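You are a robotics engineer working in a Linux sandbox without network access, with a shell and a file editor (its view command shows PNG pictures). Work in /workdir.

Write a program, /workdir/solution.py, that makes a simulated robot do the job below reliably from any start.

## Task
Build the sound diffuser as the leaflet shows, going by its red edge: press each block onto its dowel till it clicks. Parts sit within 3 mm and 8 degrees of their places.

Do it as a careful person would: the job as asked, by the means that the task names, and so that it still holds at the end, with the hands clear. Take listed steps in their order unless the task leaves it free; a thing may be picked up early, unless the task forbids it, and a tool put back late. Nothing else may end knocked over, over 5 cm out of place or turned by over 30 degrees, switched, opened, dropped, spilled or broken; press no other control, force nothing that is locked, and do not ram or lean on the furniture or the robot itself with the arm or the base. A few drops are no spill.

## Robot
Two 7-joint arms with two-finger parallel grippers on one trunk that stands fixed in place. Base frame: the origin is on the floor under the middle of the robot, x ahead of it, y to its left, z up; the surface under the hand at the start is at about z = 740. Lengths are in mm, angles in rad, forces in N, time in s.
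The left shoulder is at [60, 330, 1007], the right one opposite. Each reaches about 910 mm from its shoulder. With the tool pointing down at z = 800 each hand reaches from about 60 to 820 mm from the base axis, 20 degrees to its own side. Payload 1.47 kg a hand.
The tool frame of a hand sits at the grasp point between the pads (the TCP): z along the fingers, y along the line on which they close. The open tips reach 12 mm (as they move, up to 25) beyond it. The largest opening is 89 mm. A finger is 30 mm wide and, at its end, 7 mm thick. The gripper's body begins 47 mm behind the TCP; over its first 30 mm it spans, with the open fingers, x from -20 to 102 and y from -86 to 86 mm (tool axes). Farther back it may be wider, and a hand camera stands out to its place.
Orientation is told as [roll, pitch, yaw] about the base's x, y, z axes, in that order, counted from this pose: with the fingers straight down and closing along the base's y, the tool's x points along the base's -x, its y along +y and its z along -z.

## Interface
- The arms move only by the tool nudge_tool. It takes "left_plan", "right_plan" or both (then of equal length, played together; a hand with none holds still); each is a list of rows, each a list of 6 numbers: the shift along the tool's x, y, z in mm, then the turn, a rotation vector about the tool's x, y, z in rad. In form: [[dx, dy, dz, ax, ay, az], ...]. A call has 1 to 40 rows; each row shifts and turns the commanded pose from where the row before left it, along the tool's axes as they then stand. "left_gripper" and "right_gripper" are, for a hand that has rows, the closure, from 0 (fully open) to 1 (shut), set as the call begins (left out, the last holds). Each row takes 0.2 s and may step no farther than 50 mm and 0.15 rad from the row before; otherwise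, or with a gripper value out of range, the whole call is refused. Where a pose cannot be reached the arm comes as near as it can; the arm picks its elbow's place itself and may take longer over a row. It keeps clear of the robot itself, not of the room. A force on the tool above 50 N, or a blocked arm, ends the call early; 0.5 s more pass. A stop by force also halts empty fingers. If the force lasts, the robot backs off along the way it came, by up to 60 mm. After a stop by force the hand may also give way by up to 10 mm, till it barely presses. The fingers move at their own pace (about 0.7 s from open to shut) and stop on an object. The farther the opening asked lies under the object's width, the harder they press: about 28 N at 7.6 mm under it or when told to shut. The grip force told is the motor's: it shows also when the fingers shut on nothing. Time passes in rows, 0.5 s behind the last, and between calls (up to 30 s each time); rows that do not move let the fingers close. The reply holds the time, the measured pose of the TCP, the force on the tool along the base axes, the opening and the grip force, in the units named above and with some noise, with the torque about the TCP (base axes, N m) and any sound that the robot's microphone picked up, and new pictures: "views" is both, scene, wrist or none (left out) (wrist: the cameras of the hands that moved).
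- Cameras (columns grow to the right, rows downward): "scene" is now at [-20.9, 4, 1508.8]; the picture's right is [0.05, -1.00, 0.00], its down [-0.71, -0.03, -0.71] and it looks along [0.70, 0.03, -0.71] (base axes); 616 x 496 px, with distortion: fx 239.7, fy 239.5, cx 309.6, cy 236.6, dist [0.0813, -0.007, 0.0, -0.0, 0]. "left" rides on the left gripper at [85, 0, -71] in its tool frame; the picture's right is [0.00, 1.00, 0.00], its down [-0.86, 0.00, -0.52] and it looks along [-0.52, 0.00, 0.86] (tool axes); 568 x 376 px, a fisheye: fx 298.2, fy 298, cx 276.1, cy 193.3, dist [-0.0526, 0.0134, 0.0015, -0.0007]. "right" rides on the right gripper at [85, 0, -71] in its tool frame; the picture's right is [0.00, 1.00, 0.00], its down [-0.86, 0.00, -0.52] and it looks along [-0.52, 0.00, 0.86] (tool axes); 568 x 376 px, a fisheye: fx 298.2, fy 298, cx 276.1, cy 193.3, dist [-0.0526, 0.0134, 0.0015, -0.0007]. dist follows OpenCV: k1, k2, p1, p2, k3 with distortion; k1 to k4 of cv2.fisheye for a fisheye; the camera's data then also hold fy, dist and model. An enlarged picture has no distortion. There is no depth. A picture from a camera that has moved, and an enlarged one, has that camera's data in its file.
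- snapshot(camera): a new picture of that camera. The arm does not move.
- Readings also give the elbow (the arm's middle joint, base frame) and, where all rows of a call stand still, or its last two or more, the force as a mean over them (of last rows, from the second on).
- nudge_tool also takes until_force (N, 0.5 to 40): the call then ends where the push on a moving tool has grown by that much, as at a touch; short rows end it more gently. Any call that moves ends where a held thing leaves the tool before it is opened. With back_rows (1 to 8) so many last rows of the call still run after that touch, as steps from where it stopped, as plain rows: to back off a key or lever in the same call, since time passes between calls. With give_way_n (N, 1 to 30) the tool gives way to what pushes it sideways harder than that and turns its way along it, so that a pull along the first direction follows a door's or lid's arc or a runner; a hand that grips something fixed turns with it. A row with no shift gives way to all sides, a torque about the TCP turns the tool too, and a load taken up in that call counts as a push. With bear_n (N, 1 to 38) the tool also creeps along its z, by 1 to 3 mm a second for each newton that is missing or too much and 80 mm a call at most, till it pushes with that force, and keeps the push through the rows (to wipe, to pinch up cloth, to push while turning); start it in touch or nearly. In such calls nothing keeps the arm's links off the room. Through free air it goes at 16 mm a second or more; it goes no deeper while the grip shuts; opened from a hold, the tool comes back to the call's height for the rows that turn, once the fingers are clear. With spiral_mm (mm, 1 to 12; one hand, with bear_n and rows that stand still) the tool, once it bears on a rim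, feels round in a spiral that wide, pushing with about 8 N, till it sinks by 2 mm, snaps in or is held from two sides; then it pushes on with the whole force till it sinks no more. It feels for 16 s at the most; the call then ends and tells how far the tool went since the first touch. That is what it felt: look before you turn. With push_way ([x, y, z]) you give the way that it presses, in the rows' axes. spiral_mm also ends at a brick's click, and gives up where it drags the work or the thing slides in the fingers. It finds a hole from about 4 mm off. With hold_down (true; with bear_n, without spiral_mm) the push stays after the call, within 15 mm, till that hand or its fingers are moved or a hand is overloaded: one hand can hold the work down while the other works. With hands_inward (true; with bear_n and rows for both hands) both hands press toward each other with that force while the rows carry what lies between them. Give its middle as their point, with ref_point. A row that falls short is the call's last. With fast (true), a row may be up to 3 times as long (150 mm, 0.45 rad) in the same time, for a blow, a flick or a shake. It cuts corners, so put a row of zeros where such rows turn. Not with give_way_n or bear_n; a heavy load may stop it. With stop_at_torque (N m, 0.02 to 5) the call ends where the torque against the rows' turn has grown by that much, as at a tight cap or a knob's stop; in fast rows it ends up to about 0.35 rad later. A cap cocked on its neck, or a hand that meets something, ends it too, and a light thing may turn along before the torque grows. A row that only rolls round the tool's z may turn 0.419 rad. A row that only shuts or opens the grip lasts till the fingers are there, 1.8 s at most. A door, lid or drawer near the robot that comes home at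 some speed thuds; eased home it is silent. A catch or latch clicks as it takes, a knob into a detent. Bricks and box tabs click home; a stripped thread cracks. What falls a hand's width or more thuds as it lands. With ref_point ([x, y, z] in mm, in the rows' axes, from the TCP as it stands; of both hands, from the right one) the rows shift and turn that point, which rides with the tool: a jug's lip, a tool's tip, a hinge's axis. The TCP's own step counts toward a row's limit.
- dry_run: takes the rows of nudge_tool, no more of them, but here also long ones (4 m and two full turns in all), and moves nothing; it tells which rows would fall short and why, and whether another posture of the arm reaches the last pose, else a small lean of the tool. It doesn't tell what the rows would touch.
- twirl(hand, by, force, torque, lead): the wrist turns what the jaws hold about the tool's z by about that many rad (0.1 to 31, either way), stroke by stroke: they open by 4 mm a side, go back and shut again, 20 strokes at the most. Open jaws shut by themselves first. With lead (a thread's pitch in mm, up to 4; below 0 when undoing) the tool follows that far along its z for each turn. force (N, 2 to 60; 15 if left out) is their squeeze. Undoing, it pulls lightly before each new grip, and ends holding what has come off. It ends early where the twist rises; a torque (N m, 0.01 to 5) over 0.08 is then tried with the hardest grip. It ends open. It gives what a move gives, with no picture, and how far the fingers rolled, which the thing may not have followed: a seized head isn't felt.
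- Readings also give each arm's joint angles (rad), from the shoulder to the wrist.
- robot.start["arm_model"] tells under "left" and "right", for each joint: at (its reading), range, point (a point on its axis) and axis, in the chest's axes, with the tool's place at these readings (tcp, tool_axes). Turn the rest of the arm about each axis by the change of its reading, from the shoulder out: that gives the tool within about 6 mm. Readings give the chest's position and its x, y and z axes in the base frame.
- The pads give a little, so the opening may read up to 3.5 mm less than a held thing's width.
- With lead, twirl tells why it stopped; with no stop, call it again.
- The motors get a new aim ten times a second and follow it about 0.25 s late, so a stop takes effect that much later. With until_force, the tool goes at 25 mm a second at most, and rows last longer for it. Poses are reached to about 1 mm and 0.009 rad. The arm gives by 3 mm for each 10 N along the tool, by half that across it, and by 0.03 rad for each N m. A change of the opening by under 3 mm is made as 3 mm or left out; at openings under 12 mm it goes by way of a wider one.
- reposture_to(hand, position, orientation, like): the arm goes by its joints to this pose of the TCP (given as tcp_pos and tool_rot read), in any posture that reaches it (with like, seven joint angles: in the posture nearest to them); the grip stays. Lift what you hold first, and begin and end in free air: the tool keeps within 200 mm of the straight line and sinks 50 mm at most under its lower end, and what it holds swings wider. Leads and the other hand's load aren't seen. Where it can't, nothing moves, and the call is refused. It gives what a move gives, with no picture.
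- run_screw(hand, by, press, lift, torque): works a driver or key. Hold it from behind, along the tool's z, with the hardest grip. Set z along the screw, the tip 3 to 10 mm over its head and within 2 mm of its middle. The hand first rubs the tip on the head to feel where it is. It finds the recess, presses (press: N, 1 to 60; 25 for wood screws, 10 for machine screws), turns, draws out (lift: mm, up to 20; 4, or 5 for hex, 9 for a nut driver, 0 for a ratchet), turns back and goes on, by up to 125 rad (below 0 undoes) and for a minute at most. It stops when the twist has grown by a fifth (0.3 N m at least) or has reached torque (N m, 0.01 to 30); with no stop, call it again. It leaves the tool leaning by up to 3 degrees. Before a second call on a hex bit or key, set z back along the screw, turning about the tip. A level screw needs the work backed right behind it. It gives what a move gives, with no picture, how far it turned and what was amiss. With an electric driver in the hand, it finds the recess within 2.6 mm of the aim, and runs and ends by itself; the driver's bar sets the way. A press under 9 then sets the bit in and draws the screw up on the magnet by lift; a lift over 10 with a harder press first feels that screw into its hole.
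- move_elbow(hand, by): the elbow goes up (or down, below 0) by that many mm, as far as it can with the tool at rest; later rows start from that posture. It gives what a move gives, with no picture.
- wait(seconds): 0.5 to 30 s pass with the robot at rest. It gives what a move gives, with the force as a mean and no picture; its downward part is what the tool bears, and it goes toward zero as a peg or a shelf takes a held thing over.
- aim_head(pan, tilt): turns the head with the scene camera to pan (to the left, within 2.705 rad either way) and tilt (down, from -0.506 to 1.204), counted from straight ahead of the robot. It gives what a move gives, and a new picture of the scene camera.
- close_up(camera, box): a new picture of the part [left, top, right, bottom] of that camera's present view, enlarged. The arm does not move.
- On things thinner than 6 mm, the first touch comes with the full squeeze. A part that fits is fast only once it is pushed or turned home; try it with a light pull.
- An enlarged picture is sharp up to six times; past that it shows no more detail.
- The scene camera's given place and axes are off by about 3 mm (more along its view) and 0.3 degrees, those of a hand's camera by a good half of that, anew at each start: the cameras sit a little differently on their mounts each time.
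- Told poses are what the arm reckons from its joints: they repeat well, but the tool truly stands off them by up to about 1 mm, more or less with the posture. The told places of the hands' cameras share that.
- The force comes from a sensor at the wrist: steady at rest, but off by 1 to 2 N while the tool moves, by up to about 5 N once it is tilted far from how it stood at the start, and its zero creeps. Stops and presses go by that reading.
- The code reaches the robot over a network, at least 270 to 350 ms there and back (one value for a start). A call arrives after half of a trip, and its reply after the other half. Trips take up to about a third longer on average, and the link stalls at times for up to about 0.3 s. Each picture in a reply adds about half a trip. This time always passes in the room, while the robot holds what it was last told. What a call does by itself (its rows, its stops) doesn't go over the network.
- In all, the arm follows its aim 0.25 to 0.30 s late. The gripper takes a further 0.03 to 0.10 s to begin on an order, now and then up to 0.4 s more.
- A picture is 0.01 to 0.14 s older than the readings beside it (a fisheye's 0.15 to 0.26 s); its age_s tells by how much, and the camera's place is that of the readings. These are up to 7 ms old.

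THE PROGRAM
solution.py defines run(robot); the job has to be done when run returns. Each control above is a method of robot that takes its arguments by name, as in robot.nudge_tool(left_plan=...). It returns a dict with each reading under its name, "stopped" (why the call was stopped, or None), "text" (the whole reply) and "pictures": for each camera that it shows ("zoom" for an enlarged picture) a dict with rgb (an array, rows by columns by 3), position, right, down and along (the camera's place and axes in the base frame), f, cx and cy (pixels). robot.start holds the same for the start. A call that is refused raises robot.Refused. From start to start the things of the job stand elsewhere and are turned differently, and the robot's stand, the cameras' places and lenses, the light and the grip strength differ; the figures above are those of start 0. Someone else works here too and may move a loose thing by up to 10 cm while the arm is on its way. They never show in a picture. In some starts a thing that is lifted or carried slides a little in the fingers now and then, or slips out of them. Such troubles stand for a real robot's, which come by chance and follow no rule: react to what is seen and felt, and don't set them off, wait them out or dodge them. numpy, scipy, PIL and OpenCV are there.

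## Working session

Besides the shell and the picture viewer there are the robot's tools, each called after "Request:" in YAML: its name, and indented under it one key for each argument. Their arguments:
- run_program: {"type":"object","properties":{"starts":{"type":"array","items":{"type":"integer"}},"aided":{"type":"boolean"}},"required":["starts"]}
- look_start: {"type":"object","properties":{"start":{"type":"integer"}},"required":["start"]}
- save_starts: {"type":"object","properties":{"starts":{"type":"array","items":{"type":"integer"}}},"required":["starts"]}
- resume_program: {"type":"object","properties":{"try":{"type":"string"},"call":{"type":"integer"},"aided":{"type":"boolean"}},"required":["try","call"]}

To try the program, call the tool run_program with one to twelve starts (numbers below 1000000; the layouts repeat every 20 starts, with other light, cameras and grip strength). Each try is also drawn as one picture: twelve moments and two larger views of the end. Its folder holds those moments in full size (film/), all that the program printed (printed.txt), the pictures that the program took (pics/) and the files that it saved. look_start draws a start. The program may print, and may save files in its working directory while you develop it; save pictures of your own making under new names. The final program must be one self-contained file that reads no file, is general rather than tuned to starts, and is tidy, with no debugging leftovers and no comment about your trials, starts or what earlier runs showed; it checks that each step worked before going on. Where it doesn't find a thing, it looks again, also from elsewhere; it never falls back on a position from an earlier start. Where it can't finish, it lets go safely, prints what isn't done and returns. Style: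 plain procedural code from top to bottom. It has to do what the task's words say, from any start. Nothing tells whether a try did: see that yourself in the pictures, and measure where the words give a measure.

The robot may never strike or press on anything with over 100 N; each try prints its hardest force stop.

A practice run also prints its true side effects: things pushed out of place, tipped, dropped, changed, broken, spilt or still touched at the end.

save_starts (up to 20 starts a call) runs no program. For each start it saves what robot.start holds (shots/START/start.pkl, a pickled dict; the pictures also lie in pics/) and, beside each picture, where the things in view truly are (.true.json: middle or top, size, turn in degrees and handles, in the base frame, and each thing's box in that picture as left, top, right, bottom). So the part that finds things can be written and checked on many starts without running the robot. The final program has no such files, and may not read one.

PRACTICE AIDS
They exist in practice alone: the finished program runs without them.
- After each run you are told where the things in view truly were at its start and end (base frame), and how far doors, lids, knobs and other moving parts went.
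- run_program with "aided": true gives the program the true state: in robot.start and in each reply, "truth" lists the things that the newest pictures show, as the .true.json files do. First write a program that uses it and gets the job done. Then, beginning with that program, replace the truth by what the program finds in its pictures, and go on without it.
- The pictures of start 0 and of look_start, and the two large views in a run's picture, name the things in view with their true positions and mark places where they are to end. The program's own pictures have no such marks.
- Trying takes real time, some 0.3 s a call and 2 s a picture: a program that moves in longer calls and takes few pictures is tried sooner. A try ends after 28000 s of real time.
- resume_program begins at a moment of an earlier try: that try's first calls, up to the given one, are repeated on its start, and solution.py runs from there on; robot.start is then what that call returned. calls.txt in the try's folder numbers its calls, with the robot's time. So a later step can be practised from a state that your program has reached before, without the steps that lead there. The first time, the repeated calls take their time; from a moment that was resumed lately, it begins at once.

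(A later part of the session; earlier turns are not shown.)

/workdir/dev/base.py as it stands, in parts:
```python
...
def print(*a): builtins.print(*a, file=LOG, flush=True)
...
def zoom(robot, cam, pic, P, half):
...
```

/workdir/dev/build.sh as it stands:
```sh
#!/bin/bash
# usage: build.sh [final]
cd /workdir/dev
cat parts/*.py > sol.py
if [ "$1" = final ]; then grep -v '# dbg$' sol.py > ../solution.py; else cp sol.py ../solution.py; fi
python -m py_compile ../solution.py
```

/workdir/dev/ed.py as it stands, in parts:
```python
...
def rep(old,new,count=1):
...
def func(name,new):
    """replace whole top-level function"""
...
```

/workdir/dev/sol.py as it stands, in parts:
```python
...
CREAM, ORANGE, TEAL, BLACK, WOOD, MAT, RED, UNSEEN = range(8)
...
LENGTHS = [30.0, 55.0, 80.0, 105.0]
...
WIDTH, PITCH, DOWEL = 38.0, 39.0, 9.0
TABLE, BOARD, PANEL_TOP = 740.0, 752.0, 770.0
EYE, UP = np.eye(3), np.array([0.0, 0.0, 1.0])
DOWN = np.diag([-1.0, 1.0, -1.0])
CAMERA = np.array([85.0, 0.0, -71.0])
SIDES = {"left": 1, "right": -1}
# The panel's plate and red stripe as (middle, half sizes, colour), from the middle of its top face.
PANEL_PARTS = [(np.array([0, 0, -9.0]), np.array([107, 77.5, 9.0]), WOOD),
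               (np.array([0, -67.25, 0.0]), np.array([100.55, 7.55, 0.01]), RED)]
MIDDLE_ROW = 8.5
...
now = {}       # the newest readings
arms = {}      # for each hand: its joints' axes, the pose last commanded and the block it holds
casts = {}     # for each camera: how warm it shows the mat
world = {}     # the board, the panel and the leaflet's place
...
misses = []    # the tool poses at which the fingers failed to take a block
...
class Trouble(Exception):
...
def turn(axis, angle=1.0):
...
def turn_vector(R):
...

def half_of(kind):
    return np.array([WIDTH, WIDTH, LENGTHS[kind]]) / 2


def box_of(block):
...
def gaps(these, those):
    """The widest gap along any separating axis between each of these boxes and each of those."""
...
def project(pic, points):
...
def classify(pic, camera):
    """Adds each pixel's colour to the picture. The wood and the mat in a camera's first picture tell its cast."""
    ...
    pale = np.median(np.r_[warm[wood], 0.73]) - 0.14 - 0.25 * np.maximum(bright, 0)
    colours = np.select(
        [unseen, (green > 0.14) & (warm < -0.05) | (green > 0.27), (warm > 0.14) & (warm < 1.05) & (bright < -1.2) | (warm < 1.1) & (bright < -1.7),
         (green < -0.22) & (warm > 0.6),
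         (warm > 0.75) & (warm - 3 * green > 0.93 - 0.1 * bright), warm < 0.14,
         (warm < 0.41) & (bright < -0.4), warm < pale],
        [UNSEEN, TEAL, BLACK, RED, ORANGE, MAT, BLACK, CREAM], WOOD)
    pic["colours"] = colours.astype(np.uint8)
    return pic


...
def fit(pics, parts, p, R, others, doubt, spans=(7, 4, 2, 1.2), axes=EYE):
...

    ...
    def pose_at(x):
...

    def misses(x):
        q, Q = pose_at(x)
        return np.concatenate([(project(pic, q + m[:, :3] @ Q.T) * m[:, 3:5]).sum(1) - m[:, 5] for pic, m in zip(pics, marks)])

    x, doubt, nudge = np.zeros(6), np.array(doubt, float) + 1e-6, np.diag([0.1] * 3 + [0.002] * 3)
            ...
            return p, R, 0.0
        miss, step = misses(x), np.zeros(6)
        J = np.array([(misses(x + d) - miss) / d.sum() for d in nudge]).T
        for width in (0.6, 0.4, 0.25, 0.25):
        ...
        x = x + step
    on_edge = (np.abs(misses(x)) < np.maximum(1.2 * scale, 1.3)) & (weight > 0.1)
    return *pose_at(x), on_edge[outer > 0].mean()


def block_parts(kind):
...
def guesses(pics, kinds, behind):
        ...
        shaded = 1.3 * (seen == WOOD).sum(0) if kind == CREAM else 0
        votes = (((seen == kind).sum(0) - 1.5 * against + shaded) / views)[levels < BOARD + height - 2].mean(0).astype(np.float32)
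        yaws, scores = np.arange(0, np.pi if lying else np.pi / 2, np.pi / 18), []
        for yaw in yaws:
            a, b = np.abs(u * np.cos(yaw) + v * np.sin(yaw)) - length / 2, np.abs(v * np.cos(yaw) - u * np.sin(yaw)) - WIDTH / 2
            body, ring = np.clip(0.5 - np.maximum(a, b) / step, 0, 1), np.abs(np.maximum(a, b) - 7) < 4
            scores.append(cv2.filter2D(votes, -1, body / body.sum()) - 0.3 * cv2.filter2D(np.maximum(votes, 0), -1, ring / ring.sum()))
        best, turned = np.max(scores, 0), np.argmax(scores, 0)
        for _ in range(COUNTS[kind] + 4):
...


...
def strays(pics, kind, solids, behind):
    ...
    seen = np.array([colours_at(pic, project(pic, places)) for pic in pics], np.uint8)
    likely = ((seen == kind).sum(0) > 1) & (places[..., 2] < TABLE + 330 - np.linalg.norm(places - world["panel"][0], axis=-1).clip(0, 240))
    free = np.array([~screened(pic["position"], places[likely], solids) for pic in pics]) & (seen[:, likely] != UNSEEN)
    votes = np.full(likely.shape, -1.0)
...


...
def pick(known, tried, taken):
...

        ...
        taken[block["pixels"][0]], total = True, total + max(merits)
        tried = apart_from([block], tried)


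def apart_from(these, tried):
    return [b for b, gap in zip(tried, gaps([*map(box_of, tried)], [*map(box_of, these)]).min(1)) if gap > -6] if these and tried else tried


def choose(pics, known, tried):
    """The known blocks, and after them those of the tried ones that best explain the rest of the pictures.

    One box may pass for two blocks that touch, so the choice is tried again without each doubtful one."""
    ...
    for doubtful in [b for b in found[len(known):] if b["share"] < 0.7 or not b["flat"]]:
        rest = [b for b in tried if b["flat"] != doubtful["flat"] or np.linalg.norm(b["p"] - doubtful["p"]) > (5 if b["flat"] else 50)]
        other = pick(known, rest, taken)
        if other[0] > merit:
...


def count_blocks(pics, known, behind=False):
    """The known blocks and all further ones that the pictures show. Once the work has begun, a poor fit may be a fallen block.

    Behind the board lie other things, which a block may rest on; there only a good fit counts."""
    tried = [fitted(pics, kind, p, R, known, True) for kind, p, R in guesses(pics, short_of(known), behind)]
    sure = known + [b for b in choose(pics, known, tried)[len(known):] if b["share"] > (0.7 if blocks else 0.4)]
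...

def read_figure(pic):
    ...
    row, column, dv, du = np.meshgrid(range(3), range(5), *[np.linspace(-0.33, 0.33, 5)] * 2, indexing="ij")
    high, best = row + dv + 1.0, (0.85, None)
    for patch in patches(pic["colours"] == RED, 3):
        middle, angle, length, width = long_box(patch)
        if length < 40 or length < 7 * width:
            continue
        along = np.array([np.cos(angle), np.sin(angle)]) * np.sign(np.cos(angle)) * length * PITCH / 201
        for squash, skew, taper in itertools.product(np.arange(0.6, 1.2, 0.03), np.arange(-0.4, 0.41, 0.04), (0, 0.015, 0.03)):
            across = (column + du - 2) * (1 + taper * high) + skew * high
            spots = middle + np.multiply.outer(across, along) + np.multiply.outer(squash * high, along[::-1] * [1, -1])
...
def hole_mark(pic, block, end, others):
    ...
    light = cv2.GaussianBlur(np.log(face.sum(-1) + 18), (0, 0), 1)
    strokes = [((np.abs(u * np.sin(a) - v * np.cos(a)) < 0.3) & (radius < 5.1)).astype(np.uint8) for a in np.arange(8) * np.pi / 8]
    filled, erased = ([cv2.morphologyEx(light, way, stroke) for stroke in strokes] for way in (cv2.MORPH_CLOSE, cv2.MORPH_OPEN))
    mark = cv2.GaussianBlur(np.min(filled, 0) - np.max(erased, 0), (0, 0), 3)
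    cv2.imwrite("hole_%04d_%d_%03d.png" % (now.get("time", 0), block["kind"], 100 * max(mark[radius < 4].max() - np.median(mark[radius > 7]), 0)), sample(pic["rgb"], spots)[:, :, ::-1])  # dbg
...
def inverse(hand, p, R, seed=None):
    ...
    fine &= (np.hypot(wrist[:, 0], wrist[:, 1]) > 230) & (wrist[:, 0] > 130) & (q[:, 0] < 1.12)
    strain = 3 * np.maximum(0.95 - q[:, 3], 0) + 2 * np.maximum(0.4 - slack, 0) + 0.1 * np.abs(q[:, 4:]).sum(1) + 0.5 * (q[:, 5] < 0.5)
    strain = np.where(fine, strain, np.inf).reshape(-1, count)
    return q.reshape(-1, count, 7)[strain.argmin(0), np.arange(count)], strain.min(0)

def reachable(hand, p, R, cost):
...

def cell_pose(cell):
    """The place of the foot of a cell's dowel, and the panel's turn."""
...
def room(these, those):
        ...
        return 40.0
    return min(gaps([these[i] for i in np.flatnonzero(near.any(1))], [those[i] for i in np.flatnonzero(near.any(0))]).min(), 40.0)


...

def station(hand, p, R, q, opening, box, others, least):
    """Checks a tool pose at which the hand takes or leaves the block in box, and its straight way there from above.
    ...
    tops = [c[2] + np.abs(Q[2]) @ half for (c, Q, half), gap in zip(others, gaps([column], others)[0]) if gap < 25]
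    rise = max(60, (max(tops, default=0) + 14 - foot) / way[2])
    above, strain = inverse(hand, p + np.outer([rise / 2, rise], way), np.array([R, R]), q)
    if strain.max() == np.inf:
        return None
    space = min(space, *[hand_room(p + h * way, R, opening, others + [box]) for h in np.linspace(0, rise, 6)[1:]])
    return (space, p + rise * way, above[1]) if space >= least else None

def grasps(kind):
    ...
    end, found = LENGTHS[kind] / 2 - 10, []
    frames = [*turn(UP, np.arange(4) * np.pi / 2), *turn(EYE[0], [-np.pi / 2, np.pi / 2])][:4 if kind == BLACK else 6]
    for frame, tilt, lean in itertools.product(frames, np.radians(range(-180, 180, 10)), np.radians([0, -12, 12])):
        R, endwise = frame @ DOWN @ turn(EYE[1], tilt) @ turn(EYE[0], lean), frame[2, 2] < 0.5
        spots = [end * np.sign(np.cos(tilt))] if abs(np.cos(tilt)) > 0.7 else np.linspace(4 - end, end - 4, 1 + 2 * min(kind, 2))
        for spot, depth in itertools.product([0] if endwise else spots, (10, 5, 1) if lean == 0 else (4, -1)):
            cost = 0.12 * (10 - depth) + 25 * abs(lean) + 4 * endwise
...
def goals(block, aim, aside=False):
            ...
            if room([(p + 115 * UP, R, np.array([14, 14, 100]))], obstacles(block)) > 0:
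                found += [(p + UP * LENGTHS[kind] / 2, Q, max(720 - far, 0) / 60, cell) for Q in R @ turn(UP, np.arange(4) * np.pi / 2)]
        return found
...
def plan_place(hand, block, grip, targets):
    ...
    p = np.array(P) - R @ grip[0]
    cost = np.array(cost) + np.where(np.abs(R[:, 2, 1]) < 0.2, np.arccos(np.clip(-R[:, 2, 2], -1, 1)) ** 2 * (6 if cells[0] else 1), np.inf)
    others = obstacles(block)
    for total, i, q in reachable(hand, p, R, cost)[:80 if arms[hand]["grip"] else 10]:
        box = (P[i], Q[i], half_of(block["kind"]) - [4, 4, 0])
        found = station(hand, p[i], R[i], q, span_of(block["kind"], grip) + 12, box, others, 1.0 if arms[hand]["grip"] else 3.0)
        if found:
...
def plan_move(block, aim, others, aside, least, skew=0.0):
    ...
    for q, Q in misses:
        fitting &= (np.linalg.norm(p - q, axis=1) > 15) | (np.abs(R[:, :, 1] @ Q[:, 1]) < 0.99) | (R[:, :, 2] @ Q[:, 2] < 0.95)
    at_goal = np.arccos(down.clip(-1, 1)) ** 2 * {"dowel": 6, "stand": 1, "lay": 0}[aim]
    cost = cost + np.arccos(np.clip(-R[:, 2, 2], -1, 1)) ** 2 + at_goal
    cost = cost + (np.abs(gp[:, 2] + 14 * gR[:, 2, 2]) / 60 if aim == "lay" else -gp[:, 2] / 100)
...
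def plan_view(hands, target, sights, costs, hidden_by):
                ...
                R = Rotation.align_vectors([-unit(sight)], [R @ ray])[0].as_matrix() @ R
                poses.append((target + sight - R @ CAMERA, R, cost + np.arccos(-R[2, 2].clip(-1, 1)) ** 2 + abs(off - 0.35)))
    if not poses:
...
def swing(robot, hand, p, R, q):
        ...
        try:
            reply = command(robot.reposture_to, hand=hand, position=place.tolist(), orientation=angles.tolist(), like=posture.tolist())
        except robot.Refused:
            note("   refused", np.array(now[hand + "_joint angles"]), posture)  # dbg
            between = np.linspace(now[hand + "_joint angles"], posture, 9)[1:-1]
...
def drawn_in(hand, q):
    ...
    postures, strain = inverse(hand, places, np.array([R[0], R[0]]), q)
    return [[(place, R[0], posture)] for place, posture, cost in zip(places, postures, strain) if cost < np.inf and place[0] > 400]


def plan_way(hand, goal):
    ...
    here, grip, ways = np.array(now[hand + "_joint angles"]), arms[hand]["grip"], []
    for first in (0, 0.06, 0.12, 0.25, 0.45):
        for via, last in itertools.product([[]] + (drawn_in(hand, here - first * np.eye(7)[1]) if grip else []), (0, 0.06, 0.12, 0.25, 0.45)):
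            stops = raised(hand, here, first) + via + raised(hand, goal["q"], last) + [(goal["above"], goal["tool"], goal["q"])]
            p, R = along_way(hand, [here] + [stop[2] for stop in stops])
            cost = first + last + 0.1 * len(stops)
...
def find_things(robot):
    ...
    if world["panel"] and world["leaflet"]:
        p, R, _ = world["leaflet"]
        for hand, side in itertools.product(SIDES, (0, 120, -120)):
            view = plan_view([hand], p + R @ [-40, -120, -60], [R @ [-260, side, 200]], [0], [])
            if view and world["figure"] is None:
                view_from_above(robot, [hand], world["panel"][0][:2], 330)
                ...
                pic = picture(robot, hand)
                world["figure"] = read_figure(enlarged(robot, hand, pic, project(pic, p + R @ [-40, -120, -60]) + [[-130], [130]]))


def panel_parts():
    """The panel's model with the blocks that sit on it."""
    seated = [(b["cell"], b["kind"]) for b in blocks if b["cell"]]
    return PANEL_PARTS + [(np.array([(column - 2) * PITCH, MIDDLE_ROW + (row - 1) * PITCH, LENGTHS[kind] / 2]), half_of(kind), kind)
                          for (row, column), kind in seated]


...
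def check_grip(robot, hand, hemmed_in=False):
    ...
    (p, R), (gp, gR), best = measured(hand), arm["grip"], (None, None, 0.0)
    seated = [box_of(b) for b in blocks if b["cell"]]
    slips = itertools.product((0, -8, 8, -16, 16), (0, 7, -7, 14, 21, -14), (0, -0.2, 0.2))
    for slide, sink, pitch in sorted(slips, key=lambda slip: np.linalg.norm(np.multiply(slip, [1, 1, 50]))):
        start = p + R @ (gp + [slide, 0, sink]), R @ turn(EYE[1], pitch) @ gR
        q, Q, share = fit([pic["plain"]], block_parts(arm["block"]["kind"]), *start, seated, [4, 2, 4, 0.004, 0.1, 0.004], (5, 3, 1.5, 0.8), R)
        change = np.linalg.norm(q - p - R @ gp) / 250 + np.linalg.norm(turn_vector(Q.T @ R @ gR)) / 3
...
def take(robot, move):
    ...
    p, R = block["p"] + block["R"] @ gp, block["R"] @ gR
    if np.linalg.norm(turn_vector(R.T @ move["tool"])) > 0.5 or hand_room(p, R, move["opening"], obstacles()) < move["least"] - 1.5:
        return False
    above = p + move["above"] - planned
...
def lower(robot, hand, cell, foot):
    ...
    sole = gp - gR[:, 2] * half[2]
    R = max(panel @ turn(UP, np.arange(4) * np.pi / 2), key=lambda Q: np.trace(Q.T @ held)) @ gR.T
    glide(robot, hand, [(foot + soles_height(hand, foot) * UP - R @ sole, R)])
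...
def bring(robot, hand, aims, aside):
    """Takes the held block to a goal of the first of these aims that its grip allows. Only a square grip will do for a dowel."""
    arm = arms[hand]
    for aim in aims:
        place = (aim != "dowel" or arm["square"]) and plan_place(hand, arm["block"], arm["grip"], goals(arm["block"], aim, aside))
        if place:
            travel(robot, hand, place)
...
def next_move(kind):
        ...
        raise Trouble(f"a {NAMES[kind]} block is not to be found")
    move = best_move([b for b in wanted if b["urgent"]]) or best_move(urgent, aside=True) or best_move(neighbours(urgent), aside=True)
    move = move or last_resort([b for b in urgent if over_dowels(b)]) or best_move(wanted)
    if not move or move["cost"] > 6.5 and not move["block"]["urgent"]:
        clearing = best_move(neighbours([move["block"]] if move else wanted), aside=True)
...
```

```bash
cd /workdir/dev; cp sol.py sol_old.py; cat > e1.py <<'E'
from ed import *
rep('''    colours = np.select(
        [unseen, (green > 0.14) & (warm < -0.05) | (green > 0.27), (warm > 0.14) & (warm < 1.05) & (bright < -1.2) | (warm < 1.1) & (bright < -1.7),
         (green < -0.22) & (warm > 0.6),
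         (warm > 0.75) & (warm - 3 * green > 0.93 - 0.1 * bright), warm < 0.14,
         (warm < 0.41) & (bright < -0.4), warm < pale],
        [UNSEEN, TEAL, BLACK, RED, ORANGE, MAT, BLACK, CREAM], WOOD)
    pic["colours"] = colours.astype(np.uint8)
''','''    rules = [(unseen, UNSEEN),
             ((green > 0.14) & (warm < -0.05) | (green > 0.27), TEAL),
             ((warm > 0.14) & (warm < 1.05) & (bright < -1.2) | (warm < 1.1) & (bright < -1.7), BLACK),
             ((green < -0.22) & (warm > 0.6), RED),
             ((warm > 0.75) & (warm - 3 * green > 0.93 - 0.1 * bright), ORANGE),
             (warm < 0.14, MAT),
             ((warm < 0.41) & (bright < -0.4), BLACK),
             (warm < pale, CREAM)]
    pic["colours"] = np.select(*map(list, zip(*rules)), WOOD).astype(np.uint8)
''')
rep('''    def misses(x):
        q, Q = pose_at(x)
        return np.concatenate([(project(pic, q + m[:, :3] @ Q.T) * m[:, 3:5]).sum(1) - m[:, 5] for pic, m in zip(pics, marks)])
''','''    def errors(x):
        q, Q = pose_at(x)
        return np.concatenate([(project(pic, q + m[:, :3] @ Q.T) * m[:, 3:5]).sum(1) - m[:, 5]
                               for pic, m in zip(pics, marks)])
''')
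rep('miss, step = misses(x)','miss, step = errors(x)'); rep('(misses(x + d) - miss)','(errors(x + d) - miss)'); rep('np.abs(misses(x))','np.abs(errors(x))')
rep('''        votes = (((seen == kind).sum(0) - 1.5 * against + shaded) / views)[levels < BOARD + height - 2].mean(0).astype(np.float32)
''','''        votes = ((seen == kind).sum(0) - 1.5 * against + shaded) / views
        votes = votes[levels < BOARD + height - 2].mean(0).astype(np.float32)
''')
rep('''            a, b = np.abs(u * np.cos(yaw) + v * np.sin(yaw)) - length / 2, np.abs(v * np.cos(yaw) - u * np.sin(yaw)) - WIDTH / 2
            body, ring = np.clip(0.5 - np.maximum(a, b) / step, 0, 1), np.abs(np.maximum(a, b) - 7) < 4
            scores.append(cv2.filter2D(votes, -1, body / body.sum()) - 0.3 * cv2.filter2D(np.maximum(votes, 0), -1, ring / ring.sum()))
''','''            outside = np.maximum(np.abs(u * np.cos(yaw) + v * np.sin(yaw)) - length / 2,
                                 np.abs(v * np.cos(yaw) - u * np.sin(yaw)) - WIDTH / 2)
            body, ring = np.clip(0.5 - outside / step, 0, 1), np.abs(outside - 7) < 4
            spill = cv2.filter2D(np.maximum(votes, 0), -1, ring / ring.sum())
            scores.append(cv2.filter2D(votes, -1, body / body.sum()) - 0.3 * spill)
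''')
rep('''    likely = ((seen == kind).sum(0) > 1) & (places[..., 2] < TABLE + 330 - np.linalg.norm(places - world["panel"][0], axis=-1).clip(0, 240))
''','''    ceiling = TABLE + 330 - np.linalg.norm(places - world["panel"][0], axis=-1).clip(0, 240)
    likely = ((seen == kind).sum(0) > 1) & (places[..., 2] < ceiling)
''')
func('apart_from','''
def apart_from(these, tried):
    """Those of the tried blocks that don't run into one of these."""
    if not (these and tried):
        return tried
    return [b for b, gap in zip(tried, gaps([*map(box_of, tried)], [*map(box_of, these)]).min(1)) if gap > -6]
''')
rep('''        rest = [b for b in tried if b["flat"] != doubtful["flat"] or np.linalg.norm(b["p"] - doubtful["p"]) > (5 if b["flat"] else 50)]
''','''        alike = 5 if doubtful["flat"] else 50
        rest = [b for b in tried if b["flat"] != doubtful["flat"] or np.linalg.norm(b["p"] - doubtful["p"]) > alike]
''')
rep('''that the pictures show. Once the work has begun, a poor fit may be a fallen block.

    Behind the board lie other things, which a block may rest on; there only a good fit counts."""''','''that the pictures show.

    Once the work has begun, a poor fit may be a fallen block, so other turns are tried for it.
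    Behind the board lie other things, which a block may rest on; there only a good fit counts."""''')
rep('''    high, best = row + dv + 1.0, (0.85, None)
''','''    high, best = row + dv + 1.0, (0.85, None)
    slants = list(itertools.product(np.arange(0.6, 1.2, 0.03), np.arange(-0.4, 0.41, 0.04), (0, 0.015, 0.03)))
''')
rep('''in itertools.product(np.arange(0.6, 1.2, 0.03), np.arange(-0.4, 0.41, 0.04), (0, 0.015, 0.03)):''','in slants:')
rep('''    strokes = [((np.abs(u * np.sin(a) - v * np.cos(a)) < 0.3) & (radius < 5.1)).astype(np.uint8) for a in np.arange(8) * np.pi / 8]
    filled, erased = ([cv2.morphologyEx(light, way, stroke) for stroke in strokes] for way in (cv2.MORPH_CLOSE, cv2.MORPH_OPEN))
''','''    strokes = [(np.abs(u * np.sin(a) - v * np.cos(a)) < 0.3) & (radius < 5.1) for a in np.arange(8) * np.pi / 8]
    filled = [cv2.morphologyEx(light, cv2.MORPH_CLOSE, stroke.astype(np.uint8)) for stroke in strokes]
    erased = [cv2.morphologyEx(light, cv2.MORPH_OPEN, stroke.astype(np.uint8)) for stroke in strokes]
''')
rep('''np.maximum(0.4 - slack, 0) + 0.1 * np.abs(q[:, 4:]).sum(1) + 0.5 * (q[:, 5] < 0.5)
''','''np.maximum(0.4 - slack, 0)
    strain += 0.1 * np.abs(q[:, 4:]).sum(1) + 0.5 * (q[:, 5] < 0.5)
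''')
rep('''    return min(gaps([these[i] for i in np.flatnonzero(near.any(1))], [those[i] for i in np.flatnonzero(near.any(0))]).min(), 40.0)
''','''    return min(gaps(itertools.compress(these, near.any(1)), itertools.compress(those, near.any(0))).min(), 40.0)
''')
rep('''        spots = [end * np.sign(np.cos(tilt))] if abs(np.cos(tilt)) > 0.7 else np.linspace(4 - end, end - 4, 1 + 2 * min(kind, 2))
        for spot, depth in itertools.product([0] if endwise else spots,''','''        if endwise:
            spots = [0]
        elif abs(np.cos(tilt)) > 0.7:
            spots = [end * np.sign(np.cos(tilt))]
        else:
            spots = np.linspace(4 - end, end - 4, 1 + 2 * min(kind, 2))
        for spot, depth in itertools.product(spots,''')
rep('''(p + UP * LENGTHS[kind] / 2, Q, max(720 - far, 0) / 60, cell) for Q in R @ turn(UP, np.arange(4) * np.pi / 2)]''','''(p + UP * LENGTHS[kind] / 2, Q, max(720 - far, 0) / 60, cell) for Q in R @ QUARTERS]''')
rep('[*turn(UP, np.arange(4) * np.pi / 2), *turn','[*QUARTERS, *turn')
rep('max(panel @ turn(UP, np.arange(4) * np.pi / 2), key','max(panel @ QUARTERS, key')
rep('''CAMERA = np.array([85.0, 0.0, -71.0])
''','''QUARTERS = Rotation.from_rotvec(np.outer(np.arange(4) * np.pi / 2, UP)).as_matrix()
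CAMERA = np.array([85.0, 0.0, -71.0])
''')
rep('''    cost = np.array(cost) + np.where(np.abs(R[:, 2, 1]) < 0.2, np.arccos(np.clip(-R[:, 2, 2], -1, 1)) ** 2 * (6 if cells[0] else 1), np.inf)
    others = obstacles(block)
    for total, i, q in reachable(hand, p, R, cost)[:80 if arms[hand]["grip"] else 10]:
''','''    cost = np.array(cost) + np.where(np.abs(R[:, 2, 1]) < 0.2, tilt_of(R) ** 2 * (6 if cells[0] else 1), np.inf)
    others, (tries, least) = obstacles(block), (80, 1.0) if arms[hand]["grip"] else (10, 3.0)
    for total, i, q in reachable(hand, p, R, cost)[:tries]:
''')
rep('box, others, 1.0 if arms[hand]["grip"] else 3.0)','box, others, least)')
rep('''def half_of(kind):''','''def tilt_of(R):
    """The angle between a tool's z and straight down."""
    return np.arccos(np.clip(-R[..., 2, 2], -1, 1))


def half_of(kind):''')
rep('at_goal = np.arccos(down.clip(-1, 1)) ** 2','at_goal = tilt_of(square) ** 2')
rep('cost = cost + np.arccos(np.clip(-R[:, 2, 2], -1, 1)) ** 2 + at_goal','cost = cost + tilt_of(R) ** 2 + at_goal')
rep('cost + np.arccos(-R[2, 2].clip(-1, 1)) ** 2 + abs','cost + tilt_of(R) ** 2 + abs')
rep('''        fitting &= (np.linalg.norm(p - q, axis=1) > 15) | (np.abs(R[:, :, 1] @ Q[:, 1]) < 0.99) | (R[:, :, 2] @ Q[:, 2] < 0.95)
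''','''        other_way = (np.abs(R[:, :, 1] @ Q[:, 1]) < 0.99) | (R[:, :, 2] @ Q[:, 2] < 0.95)
        fitting &= other_way | (np.linalg.norm(p - q, axis=1) > 15)
''')
rep('''    rise = max(60, (max(tops''','''    lift = max(60, (max(tops''')
rep('np.outer([rise / 2, rise], way)','np.outer([lift / 2, lift], way)'); rep('np.linspace(0, rise, 6)','np.linspace(0, lift, 6)'); rep('p + rise * way','p + lift * way')
rep('''            reply = command(robot.reposture_to, hand=hand, position=place.tolist(), orientation=angles.tolist(), like=posture.tolist())
''','''            reply = command(robot.reposture_to, hand=hand, position=place.tolist(), orientation=angles.tolist(),
                            like=posture.tolist())
''')
rep('''    return [[(place, R[0], posture)] for place, posture, cost in zip(places, postures, strain) if cost < np.inf and place[0] > 400]
''','''    return [[(places[i], R[0], postures[i])] for i in np.flatnonzero((strain < np.inf) & (places[:, 0] > 400))]
''')
rep('''    for first in (0, 0.06, 0.12, 0.25, 0.45):
        for via, last in itertools.product([[]] + (drawn_in(hand, here - first * np.eye(7)[1]) if grip else []), (0, 0.06, 0.12, 0.25, 0.45)):
            stops = raised(hand, here, first) + via + raised(hand, goal["q"], last) + [(goal["above"], goal["tool"], goal["q"])]
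''','''    lifts, end = (0, 0.06, 0.12, 0.25, 0.45), (goal["above"], goal["tool"], goal["q"])
    for first in lifts:
        vias = drawn_in(hand, here - first * np.eye(7)[1]) if grip else []
        for via, last in itertools.product([[]] + vias, lifts):
            stops = raised(hand, here, first) + via + raised(hand, goal["q"], last) + [end]
''')
rep('''        p, R, _ = world["leaflet"]
        for hand, side in itertools.product(SIDES, (0, 120, -120)):
            view = plan_view([hand], p + R @ [-40, -120, -60], [R''','''        p, R, _ = world["leaflet"]
        corner = p + R @ [-40, -120, -60]
        for hand, side in itertools.product(SIDES, (0, 120, -120)):
            view = plan_view([hand], corner, [R''')
rep('project(pic, p + R @ [-40, -120, -60]) +','project(pic, corner) +')
func('panel_parts','''
def panel_parts():
    """The panel's model with the blocks that sit on it."""
    return PANEL_PARTS + [(dowel_foot(b["cell"]) + UP * LENGTHS[b["kind"]] / 2, half_of(b["kind"]), b["kind"])
                          for b in blocks if b["cell"]]
''')
func('cell_pose','''
def dowel_foot(cell):
    """The place of the foot of a cell's dowel in the panel's own frame."""
    return np.array([(cell[1] - 2) * PITCH, MIDDLE_ROW + (cell[0] - 1) * PITCH, 0])


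def cell_pose(cell):
    """The place of the foot of a cell's dowel, and the panel's turn."""
    p, R = world["panel"]
    return p + R @ dowel_foot(cell), R
''')
rep('''    seated = [box_of(b) for b in blocks if b["cell"]]
    slips''','''    seated, parts = [box_of(b) for b in blocks if b["cell"]], block_parts(arm["block"]["kind"])
    slips''')
rep('fit([pic["plain"]], block_parts(arm["block"]["kind"]), *start','fit([pic["plain"]], parts, *start')
rep('''    if np.linalg.norm(turn_vector(R.T @ move["tool"])) > 0.5 or hand_room(p, R, move["opening"], obstacles()) < move["least"] - 1.5:
''','''    cramped = hand_room(p, R, move["opening"], obstacles()) < move["least"] - 1.5
    if cramped or np.linalg.norm(turn_vector(R.T @ move["tool"])) > 0.5:
''')
rep('''that its grip allows. Only a square grip will do for a dowel."""
    arm = arms[hand]
    for aim in aims:
        place = (aim != "dowel" or arm["square"]) and plan_place(hand, arm["block"], arm["grip"], goals(arm["block"], aim, aside))
''','''that its grip allows; a dowel needs a square grip."""
    arm, block = arms[hand], arms[hand]["block"]
    for aim in aims:
        place = (aim != "dowel" or arm["square"]) and plan_place(hand, block, arm["grip"], goals(block, aim, aside))
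''')
rep('''    move = best_move([b for b in wanted if b["urgent"]]) or best_move(urgent, aside=True) or best_move(neighbours(urgent), aside=True)
    move = move or last_resort([b for b in urgent if over_dowels(b)]) or best_move(wanted)
''','''    move = (best_move([b for b in wanted if b["urgent"]]) or best_move(urgent, aside=True)
            or best_move(neighbours(urgent), aside=True) or last_resort([b for b in urgent if over_dowels(b)])
            or best_move(wanted))
''')
E
python e1.py && ./build.sh final && python lint.py && cat > t_eq.py <<'E'
from sv import *
import t_sim
for run,t in (('026_start65',472),('020_start40',2675),('028_start87',521)):
    pics=survey_at(run,t); print(brief(), np.round(sum(p['colours'].astype(int).sum() for p in pics)))
    b=[b for b in blocks if not b['cell']]
    if b: print([hole_mark(p,b[0],1,[]) for p in pics[3:7]]); m=next_move(min(x['kind'] for x in b)); print('%.4f'%m['cost'],m['info'],[np.round(s[0]) for s in plan_way(m['hand'],m)])
print([x[0] for x in panel_parts()])
E
cp sol.py sol_new.py; python t_eq.py | grep -v travel > o1.txt; cp sol_old.py sol.py; python t_eq.py | grep -v travel > o0.txt; cp sol_new.py sol.py; diff o0.txt o1.txt && echo same; wc o1.txt
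```

```text
unused top ['run']
1516 lines; over 130: []
[]
same
  8 106 960 o1.txt
```

```bash
cd /workdir/dev; cp -r parts parts_029; cat > drv_leaf.py <<'E'

def run(robot):
    global read_figure
    real, calls = read_figure, []
    def read_figure(pic):
        calls.append(real(pic))
        print(len(calls), None if calls[-1] is None else calls[-1].tolist())
        return calls[-1] if not all(arm["parked"] for arm in arms.values()) else None
    now.update(robot.start)
    learn_arms(robot.start)
    world.update(board=None, panel=None, leaflet=None, figure=None)
    for hand in SIDES:
        park(robot, hand)
    find_things(robot)
    print("figure", world["figure"] is not None)
    for hand in SIDES:
        park(robot, hand)
E
cat sol.py drv_leaf.py > ../solution.py; python -m py_compile ../solution.py
```

```text
(no output)
```

Request:
run_program:
  starts: [76,68]

```text
start 76: the program ran to its end; ended at 79 s after 55 calls; force stops 0; side effects: none; picture: runs/029_start76/film.png
truly, at the start (base frame, mm): diffuser backing panel middle [604.0, 81.0, 765.0], turned -93.0 degrees; tall diffuser block middle [800.0, 215.0, 771.0], turned -6.0 degrees; tall diffuser block middle [771.0, -34.0, 771.0], turned 96.0 degrees; tall diffuser block middle [769.0, 327.0, 771.0], turned 155.0 degrees; tall diffuser block middle [744.0, -114.0, 771.0], turned -76.0 degrees; high diffuser block middle [679.0, 238.0, 792.0], turned -93.0 degrees; high diffuser block middle [664.0, -82.0, 792.0], turned -93.0 degrees; high diffuser block middle [667.0, 307.0, 771.0], turned -1.0 degrees; high diffuser block middle [674.0, -157.0, 771.0], turned -154.0 degrees; low diffuser block middle [639.0, -271.0, 771.0], turned -46.0 degrees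; low diffuser block middle [655.0, 383.0, 771.0], turned 140.0 degrees; low diffuser block middle [589.0, 230.0, 771.0], turned -164.0 degrees; low diffuser block middle [593.0, -67.0, 771.0], turned -145.0 degrees; short diffuser block middle [607.0, 313.0, 767.0], turned -93.0 degrees; short diffuser block middle [578.0, -211.0, 767.0], turned -120.0 degrees; short diffuser block middle [593.0, 376.0, 767.0], turned 86.0 degrees
truly, at the end (base frame, mm): diffuser backing panel middle [604.0, 81.0, 765.0], turned -93.0 degrees; tall diffuser block middle [800.0, 215.0, 771.0], turned -6.0 degrees; tall diffuser block middle [771.0, -34.0, 771.0], turned 96.0 degrees; tall diffuser block middle [769.0, 327.0, 771.0], turned 155.0 degrees; tall diffuser block middle [744.0, -114.0, 771.0], turned -76.0 degrees; high diffuser block middle [679.0, 238.0, 792.0], turned -93.0 degrees; high diffuser block middle [664.0, -82.0, 792.0], turned -93.0 degrees; high diffuser block middle [667.0, 307.0, 771.0], turned -1.0 degrees; high diffuser block middle [674.0, -157.0, 771.0], turned -154.0 degrees; low diffuser block middle [639.0, -271.0, 771.0], turned -46.0 degrees; low diffuser block middle [655.0, 383.0, 771.0], turned 140.0 degrees; low diffuser block middle [589.0, 230.0, 771.0], turned -164.0 degrees; low diffuser block middle [593.0, -67.0, 771.0], turned -145.0 degrees; short diffuser block middle [607.0, 313.0, 767.0], turned -93.0 degrees; short diffuser block middle [578.0, -211.0, 767.0], turned -120.0 degrees; short diffuser block middle [593.0, 376.0, 767.0], turned 86.0 degrees
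1 [[2, 1, 0, 3, 1], [1, 0, 3, 0, 2], [2, 3, 1, 2, 3]]
2 [[2, 1, 0, 3, 1], [1, 0, 3, 0, 2], [2, 3, 1, 2, 3]]
3 [[2, 1, 0, 3, 1], [1, 0, 3, 0, 2], [2, 3, 1, 2, 3]]
4 [[2, 1, 0, 3, 1], [1, 0, 3, 0, 2], [2, 3, 1, 2, 3]]
5 None
6 None
7 [[2, 1, 0, 3, 1], [1, 0, 3, 0, 2], [2, 3, 1, 2, 3]]
figure True

start 68: the program ran to its end; ended at 99 s after 69 calls; force stops 0; side effects: none; picture: runs/029_start68/film.png
truly, at the start (base frame, mm): diffuser backing panel middle [608.0, -141.0, 765.0], turned -89.0 degrees; tall diffuser block middle [800.0, -55.0, 771.0], turned 31.0 degrees; tall diffuser block middle [731.0, -193.0, 771.0], turned -99.0 degrees; tall diffuser block middle [734.0, 52.0, 771.0], turned -117.0 degrees; tall diffuser block middle [756.0, -369.0, 804.0], turned -89.0 degrees; high diffuser block middle [671.0, 21.0, 792.0], turned -89.0 degrees; high diffuser block middle [687.0, -301.0, 771.0], turned 148.0 degrees; high diffuser block middle [651.0, 78.0, 771.0], turned 160.0 degrees; high diffuser block middle [681.0, -371.0, 792.0], turned -89.0 degrees; low diffuser block middle [652.0, -458.0, 771.0], turned 162.0 degrees; low diffuser block middle [681.0, 151.0, 771.0], turned 97.0 degrees; low diffuser block middle [566.0, 5.0, 771.0], turned 76.0 degrees; low diffuser block middle [604.0, -301.0, 779.0], turned -89.0 degrees; short diffuser block middle [581.0, 67.0, 767.0], turned 105.0 degrees; short diffuser block middle [606.0, -373.0, 767.0], turned -89.0 degrees; short diffuser block middle [598.0, 188.0, 767.0], turned 93.0 degrees
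truly, at the end (base frame, mm): diffuser backing panel middle [608.0, -141.0, 765.0], turned -89.0 degrees; tall diffuser block middle [800.0, -55.0, 771.0], turned 31.0 degrees; tall diffuser block middle [731.0, -193.0, 771.0], turned -99.0 degrees; tall diffuser block middle [734.0, 52.0, 771.0], turned -117.0 degrees; tall diffuser block middle [756.0, -369.0, 804.0], turned -89.0 degrees; high diffuser block middle [671.0, 21.0, 792.0], turned -89.0 degrees; high diffuser block middle [687.0, -301.0, 771.0], turned 148.0 degrees; high diffuser block middle [651.0, 78.0, 771.0], turned 160.0 degrees; high diffuser block middle [681.0, -371.0, 792.0], turned -89.0 degrees; low diffuser block middle [652.0, -458.0, 771.0], turned 162.0 degrees; low diffuser block middle [681.0, 151.0, 771.0], turned 97.0 degrees; low diffuser block middle [566.0, 5.0, 771.0], turned 76.0 degrees; low diffuser block middle [604.0, -301.0, 779.0], turned -89.0 degrees; short diffuser block middle [581.0, 67.0, 767.0], turned 105.0 degrees; short diffuser block middle [606.0, -373.0, 767.0], turned -89.0 degrees; short diffuser block middle [598.0, 188.0, 767.0], turned 93.0 degrees
1 [[2, 1, 0, 3, 1], [1, 0, 3, 0, 2], [2, 3, 1, 2, 3]]
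2 [[2, 1, 0, 3, 1], [1, 0, 3, 0, 2], [2, 3, 1, 2, 3]]
3 [[2, 1, 0, 3, 1], [1, 0, 3, 0, 2], [2, 3, 1, 2, 3]]
4 [[2, 1, 0, 3, 1], [1, 0, 3, 0, 2], [2, 3, 1, 2, 3]]
5 None
6 None
7 None
8 None
9 None
figure False
```

```bash
cd /workdir/dev; ./build.sh final; ls ../runs/029_start76/pics | grep png | tail -4;  ls ../runs/029_start68/pics | grep png | tail -4
```

```text
051_zoom.png
057_left.png
061_left.png
062_zoom.png
068_zoom.png
072_right.png
077_right.png
078_zoom.png
```

```bash
cd /workdir/dev; rm -f m.png; python - <<'E'
import glob,cv2,numpy as np
rows=[]
for s,n in (('76',3),('68',5)):
    fs=sorted(glob.glob(f'../runs/029_start{s}/pics/*zoom.png'))[-n:]
    ims=[cv2.resize(cv2.imread(f),(300,300)) for f in fs]
    if s=='76': ims+=[cv2.resize(cv2.imread(sorted(glob.glob(f'../runs/029_start{s}/pics/*zoom.png'))[3]),(600,300))]
    rows.append(np.hstack(ims))
cv2.imwrite('m.png',np.vstack(rows))
E
```

```text
(no output)
```

View /workdir/dev/m.png

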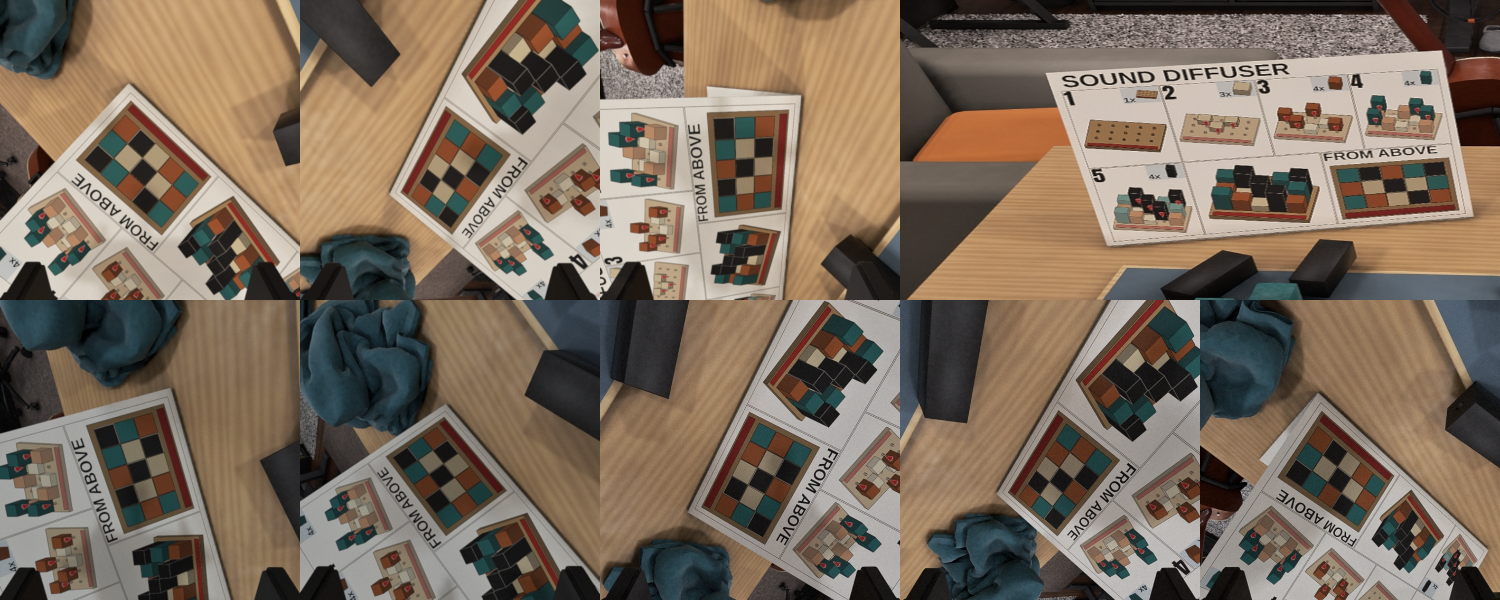

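```bash
cd /workdir/dev; cat > e1.py <<'E'
from ed import *
rep('''        along = np.array([np.cos(angle), np.sin(angle)]) * np.sign(np.cos(angle)) * length * PITCH / 201
        for squash, skew, taper in slants:
''','''        for way, (squash, skew, taper) in itertools.product((1, -1), slants):
            along = way * np.array([np.cos(angle), np.sin(angle)]) * length * PITCH / 201
''')
E
python e1.py; ./build.sh final; python lint.py; cat > t1.py <<'E'
from rp import *
import vis,collections,time,os,json
def pic_of(f,cam):
    return classify(dict(rgb=cv2.imread(f)[:,:,::-1].copy(),cx=0,cy=0,f=1e9),cam)
for s,n in (('76',3),('68',5)):
    casts.clear(); d=f'../runs/029_start{s}/pics/'
    fs=sorted(glob.glob(d+'*.png'))
    for i,f in enumerate(fs):
        if f.endswith('zoom.png') and fs[i-1].endswith(('left.png','right.png')):
            cam=fs[i-1].split('_')[-1][:-4]; pic_of(fs[i-2],cam); r=read_figure(pic_of(f,cam)); print(s,cam,None if r is None else r.tolist())
c=collections.Counter(); t0=time.time()
for d in sorted(glob.glob('../runs/02[0158]_start*')):
    casts.clear(); z=sorted(glob.glob(d+'/pics/*zoom.png'))[:4]
    if len(z)<4: continue
    pic_of(z[0],'scene'); r=read_figure(pic_of(z[3],'scene')); c[str(None if r is None else r.tolist())]+=1
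print(c,time.time()-t0)
E
python t1.py
```

```text
unused top ['run']
1516 lines; over 130: []
[]
76 left [[2, 1, 0, 3, 1], [1, 0, 3, 0, 2], [2, 3, 1, 2, 3]]
76 left [[2, 1, 0, 3, 1], [1, 0, 3, 0, 2], [2, 3, 1, 2, 3]]
76 left [[2, 1, 0, 3, 1], [1, 0, 3, 0, 2], [2, 3, 1, 2, 3]]
68 left [[2, 1, 0, 3, 1], [1, 0, 3, 0, 2], [2, 3, 1, 2, 3]]
68 left [[2, 1, 0, 3, 1], [1, 0, 3, 0, 2], [2, 3, 1, 2, 3]]
68 right [[2, 1, 0, 3, 1], [1, 0, 3, 0, 2], [2, 3, 1, 2, 3]]
68 right [[2, 1, 0, 3, 1], [1, 0, 3, 0, 2], [2, 3, 1, 2, 3]]
68 right [[2, 1, 0, 3, 1], [1, 0, 3, 0, 2], [2, 3, 1, 2, 3]]
Counter({'[[2, 1, 0, 3, 1], [1, 0, 3, 0, 2], [2, 3, 1, 2, 3]]': 25}) 25.799291610717773
```

```bash
cd /workdir/dev; grep -nE '#' ../solution.py | cut -c1-140; grep -niE "trial|start [0-9]|earlier|debug|test" ../solution.py; md5sum ../solution.py; cp ../solution.py final_030.py; cp -r parts parts_030
```

```text
14:# Colours; the first four are also the kinds of block, in the order of the leaflet's steps.
26:# The panel's plate and red stripe as (middle, half sizes, colour), from the middle of its top face.
32:now = {}       # the newest readings
33:arms = {}      # for each hand: its joints' axes, the pose last commanded and the block it holds
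34:casts = {}     # for each camera: how warm it shows the mat
35:world = {}     # the board, the panel and the leaflet's place
36:sounds = []    # every snap and pop heard
37:misses = []    # the tool poses at which the fingers failed to take a block
38:blocks = []    # every block found: kind, p, R, whether its hole's end is known, and its cell once seated
45:# ---------------------------------------------------------------- geometry
118:# ---------------------------------------------------------------- pictures
273:# ---------------------------------------------------------------- finding things
574:# ---------------------------------------------------------------- planning
836:# ---------------------------------------------------------------- moving
1008:# ---------------------------------------------------------------- looking
1204:# ---------------------------------------------------------------- the job
216b3d97895e4c657f3fd8203b3f7c99  ../solution.py
```

Request:
run_program:
  starts: [100]

```text
start 100: the program ran to its end; ended at 1300 s after 763 calls; force stops 0; side effects: none; picture: runs/030_start100/film.png
truly, at the start (base frame, mm): diffuser backing panel middle [616.0, -50.0, 765.0], turned -90.0 degrees; tall diffuser block middle [815.0, 156.0, 771.0], turned -71.0 degrees; tall diffuser block middle [796.0, -227.0, 771.0], turned 73.0 degrees; tall diffuser block middle [759.0, 182.0, 804.0], turned -90.0 degrees; tall diffuser block middle [790.0, -301.0, 771.0], turned -81.0 degrees; high diffuser block middle [705.0, 111.0, 771.0], turned 31.0 degrees; high diffuser block middle [729.0, -214.0, 771.0], turned -94.0 degrees; high diffuser block middle [731.0, 241.0, 771.0], turned -70.0 degrees; high diffuser block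 middle [674.0, -308.0, 771.0], turned 109.0 degrees; low diffuser block middle [651.0, -379.0, 771.0], turned 176.0 degrees; low diffuser block middle [739.0, 319.0, 771.0], turned 70.0 degrees; low diffuser block middle [575.0, 117.0, 771.0], turned 36.0 degrees; low diffuser block middle [610.0, -224.0, 771.0], turned -148.0 degrees; short diffuser block middle [592.0, 224.0, 767.0], turned 80.0 degrees; short diffuser block middle [575.0, -285.0, 767.0], turned 170.0 degrees; short diffuser block middle [626.0, 286.0, 767.0], turned -178.0 degrees
truly, at the end (base frame, mm): diffuser backing panel middle [617.0, -51.0, 765.0], turned -90.0 degrees; tall diffuser block middle [586.0, -90.0, 823.0], turned 90.0 degrees; tall diffuser block middle [664.0, -129.0, 823.0], turned -90.0 degrees; tall diffuser block middle [665.0, -12.0, 823.0], turned -90.0 degrees; tall diffuser block middle [625.0, -51.0, 823.0], turned -90.0 degrees; high diffuser block middle [625.0, -129.0, 810.0], turned 180.0 degrees; high diffuser block middle [664.0, -90.0, 810.0], turned -89.0 degrees; high diffuser block middle [587.0, 27.0, 810.0], turned 90.0 degrees; high diffuser block middle [665.0, 27.0, 810.0], turned 90.0 degrees; low diffuser block middle [587.0, -12.0, 798.0], turned 0.0 degrees; low diffuser block middle [586.0, -129.0, 798.0], turned -180.0 degrees; low diffuser block middle [626.0, 27.0, 798.0], turned 90.0 degrees; low diffuser block middle [664.0, -51.0, 798.0], turned 0.0 degrees; short diffuser block middle [625.0, -90.0, 785.0], turned -180.0 degrees; short diffuser block middle [626.0, -12.0, 785.0], turned 90.0 degrees; short diffuser block middle [586.0, -51.0, 785.0], turned 179.0 degrees
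All 15 blocks have clicked onto their dowels.
```

```bash
cd /workdir && md5sum solution.py && wc solution.py && ls
```

```text
216b3d97895e4c657f3fd8203b3f7c99  solution.py
 1515 10471 75692 solution.py
__pycache__
dev
pics
runs
shots
solution.py
start0
```

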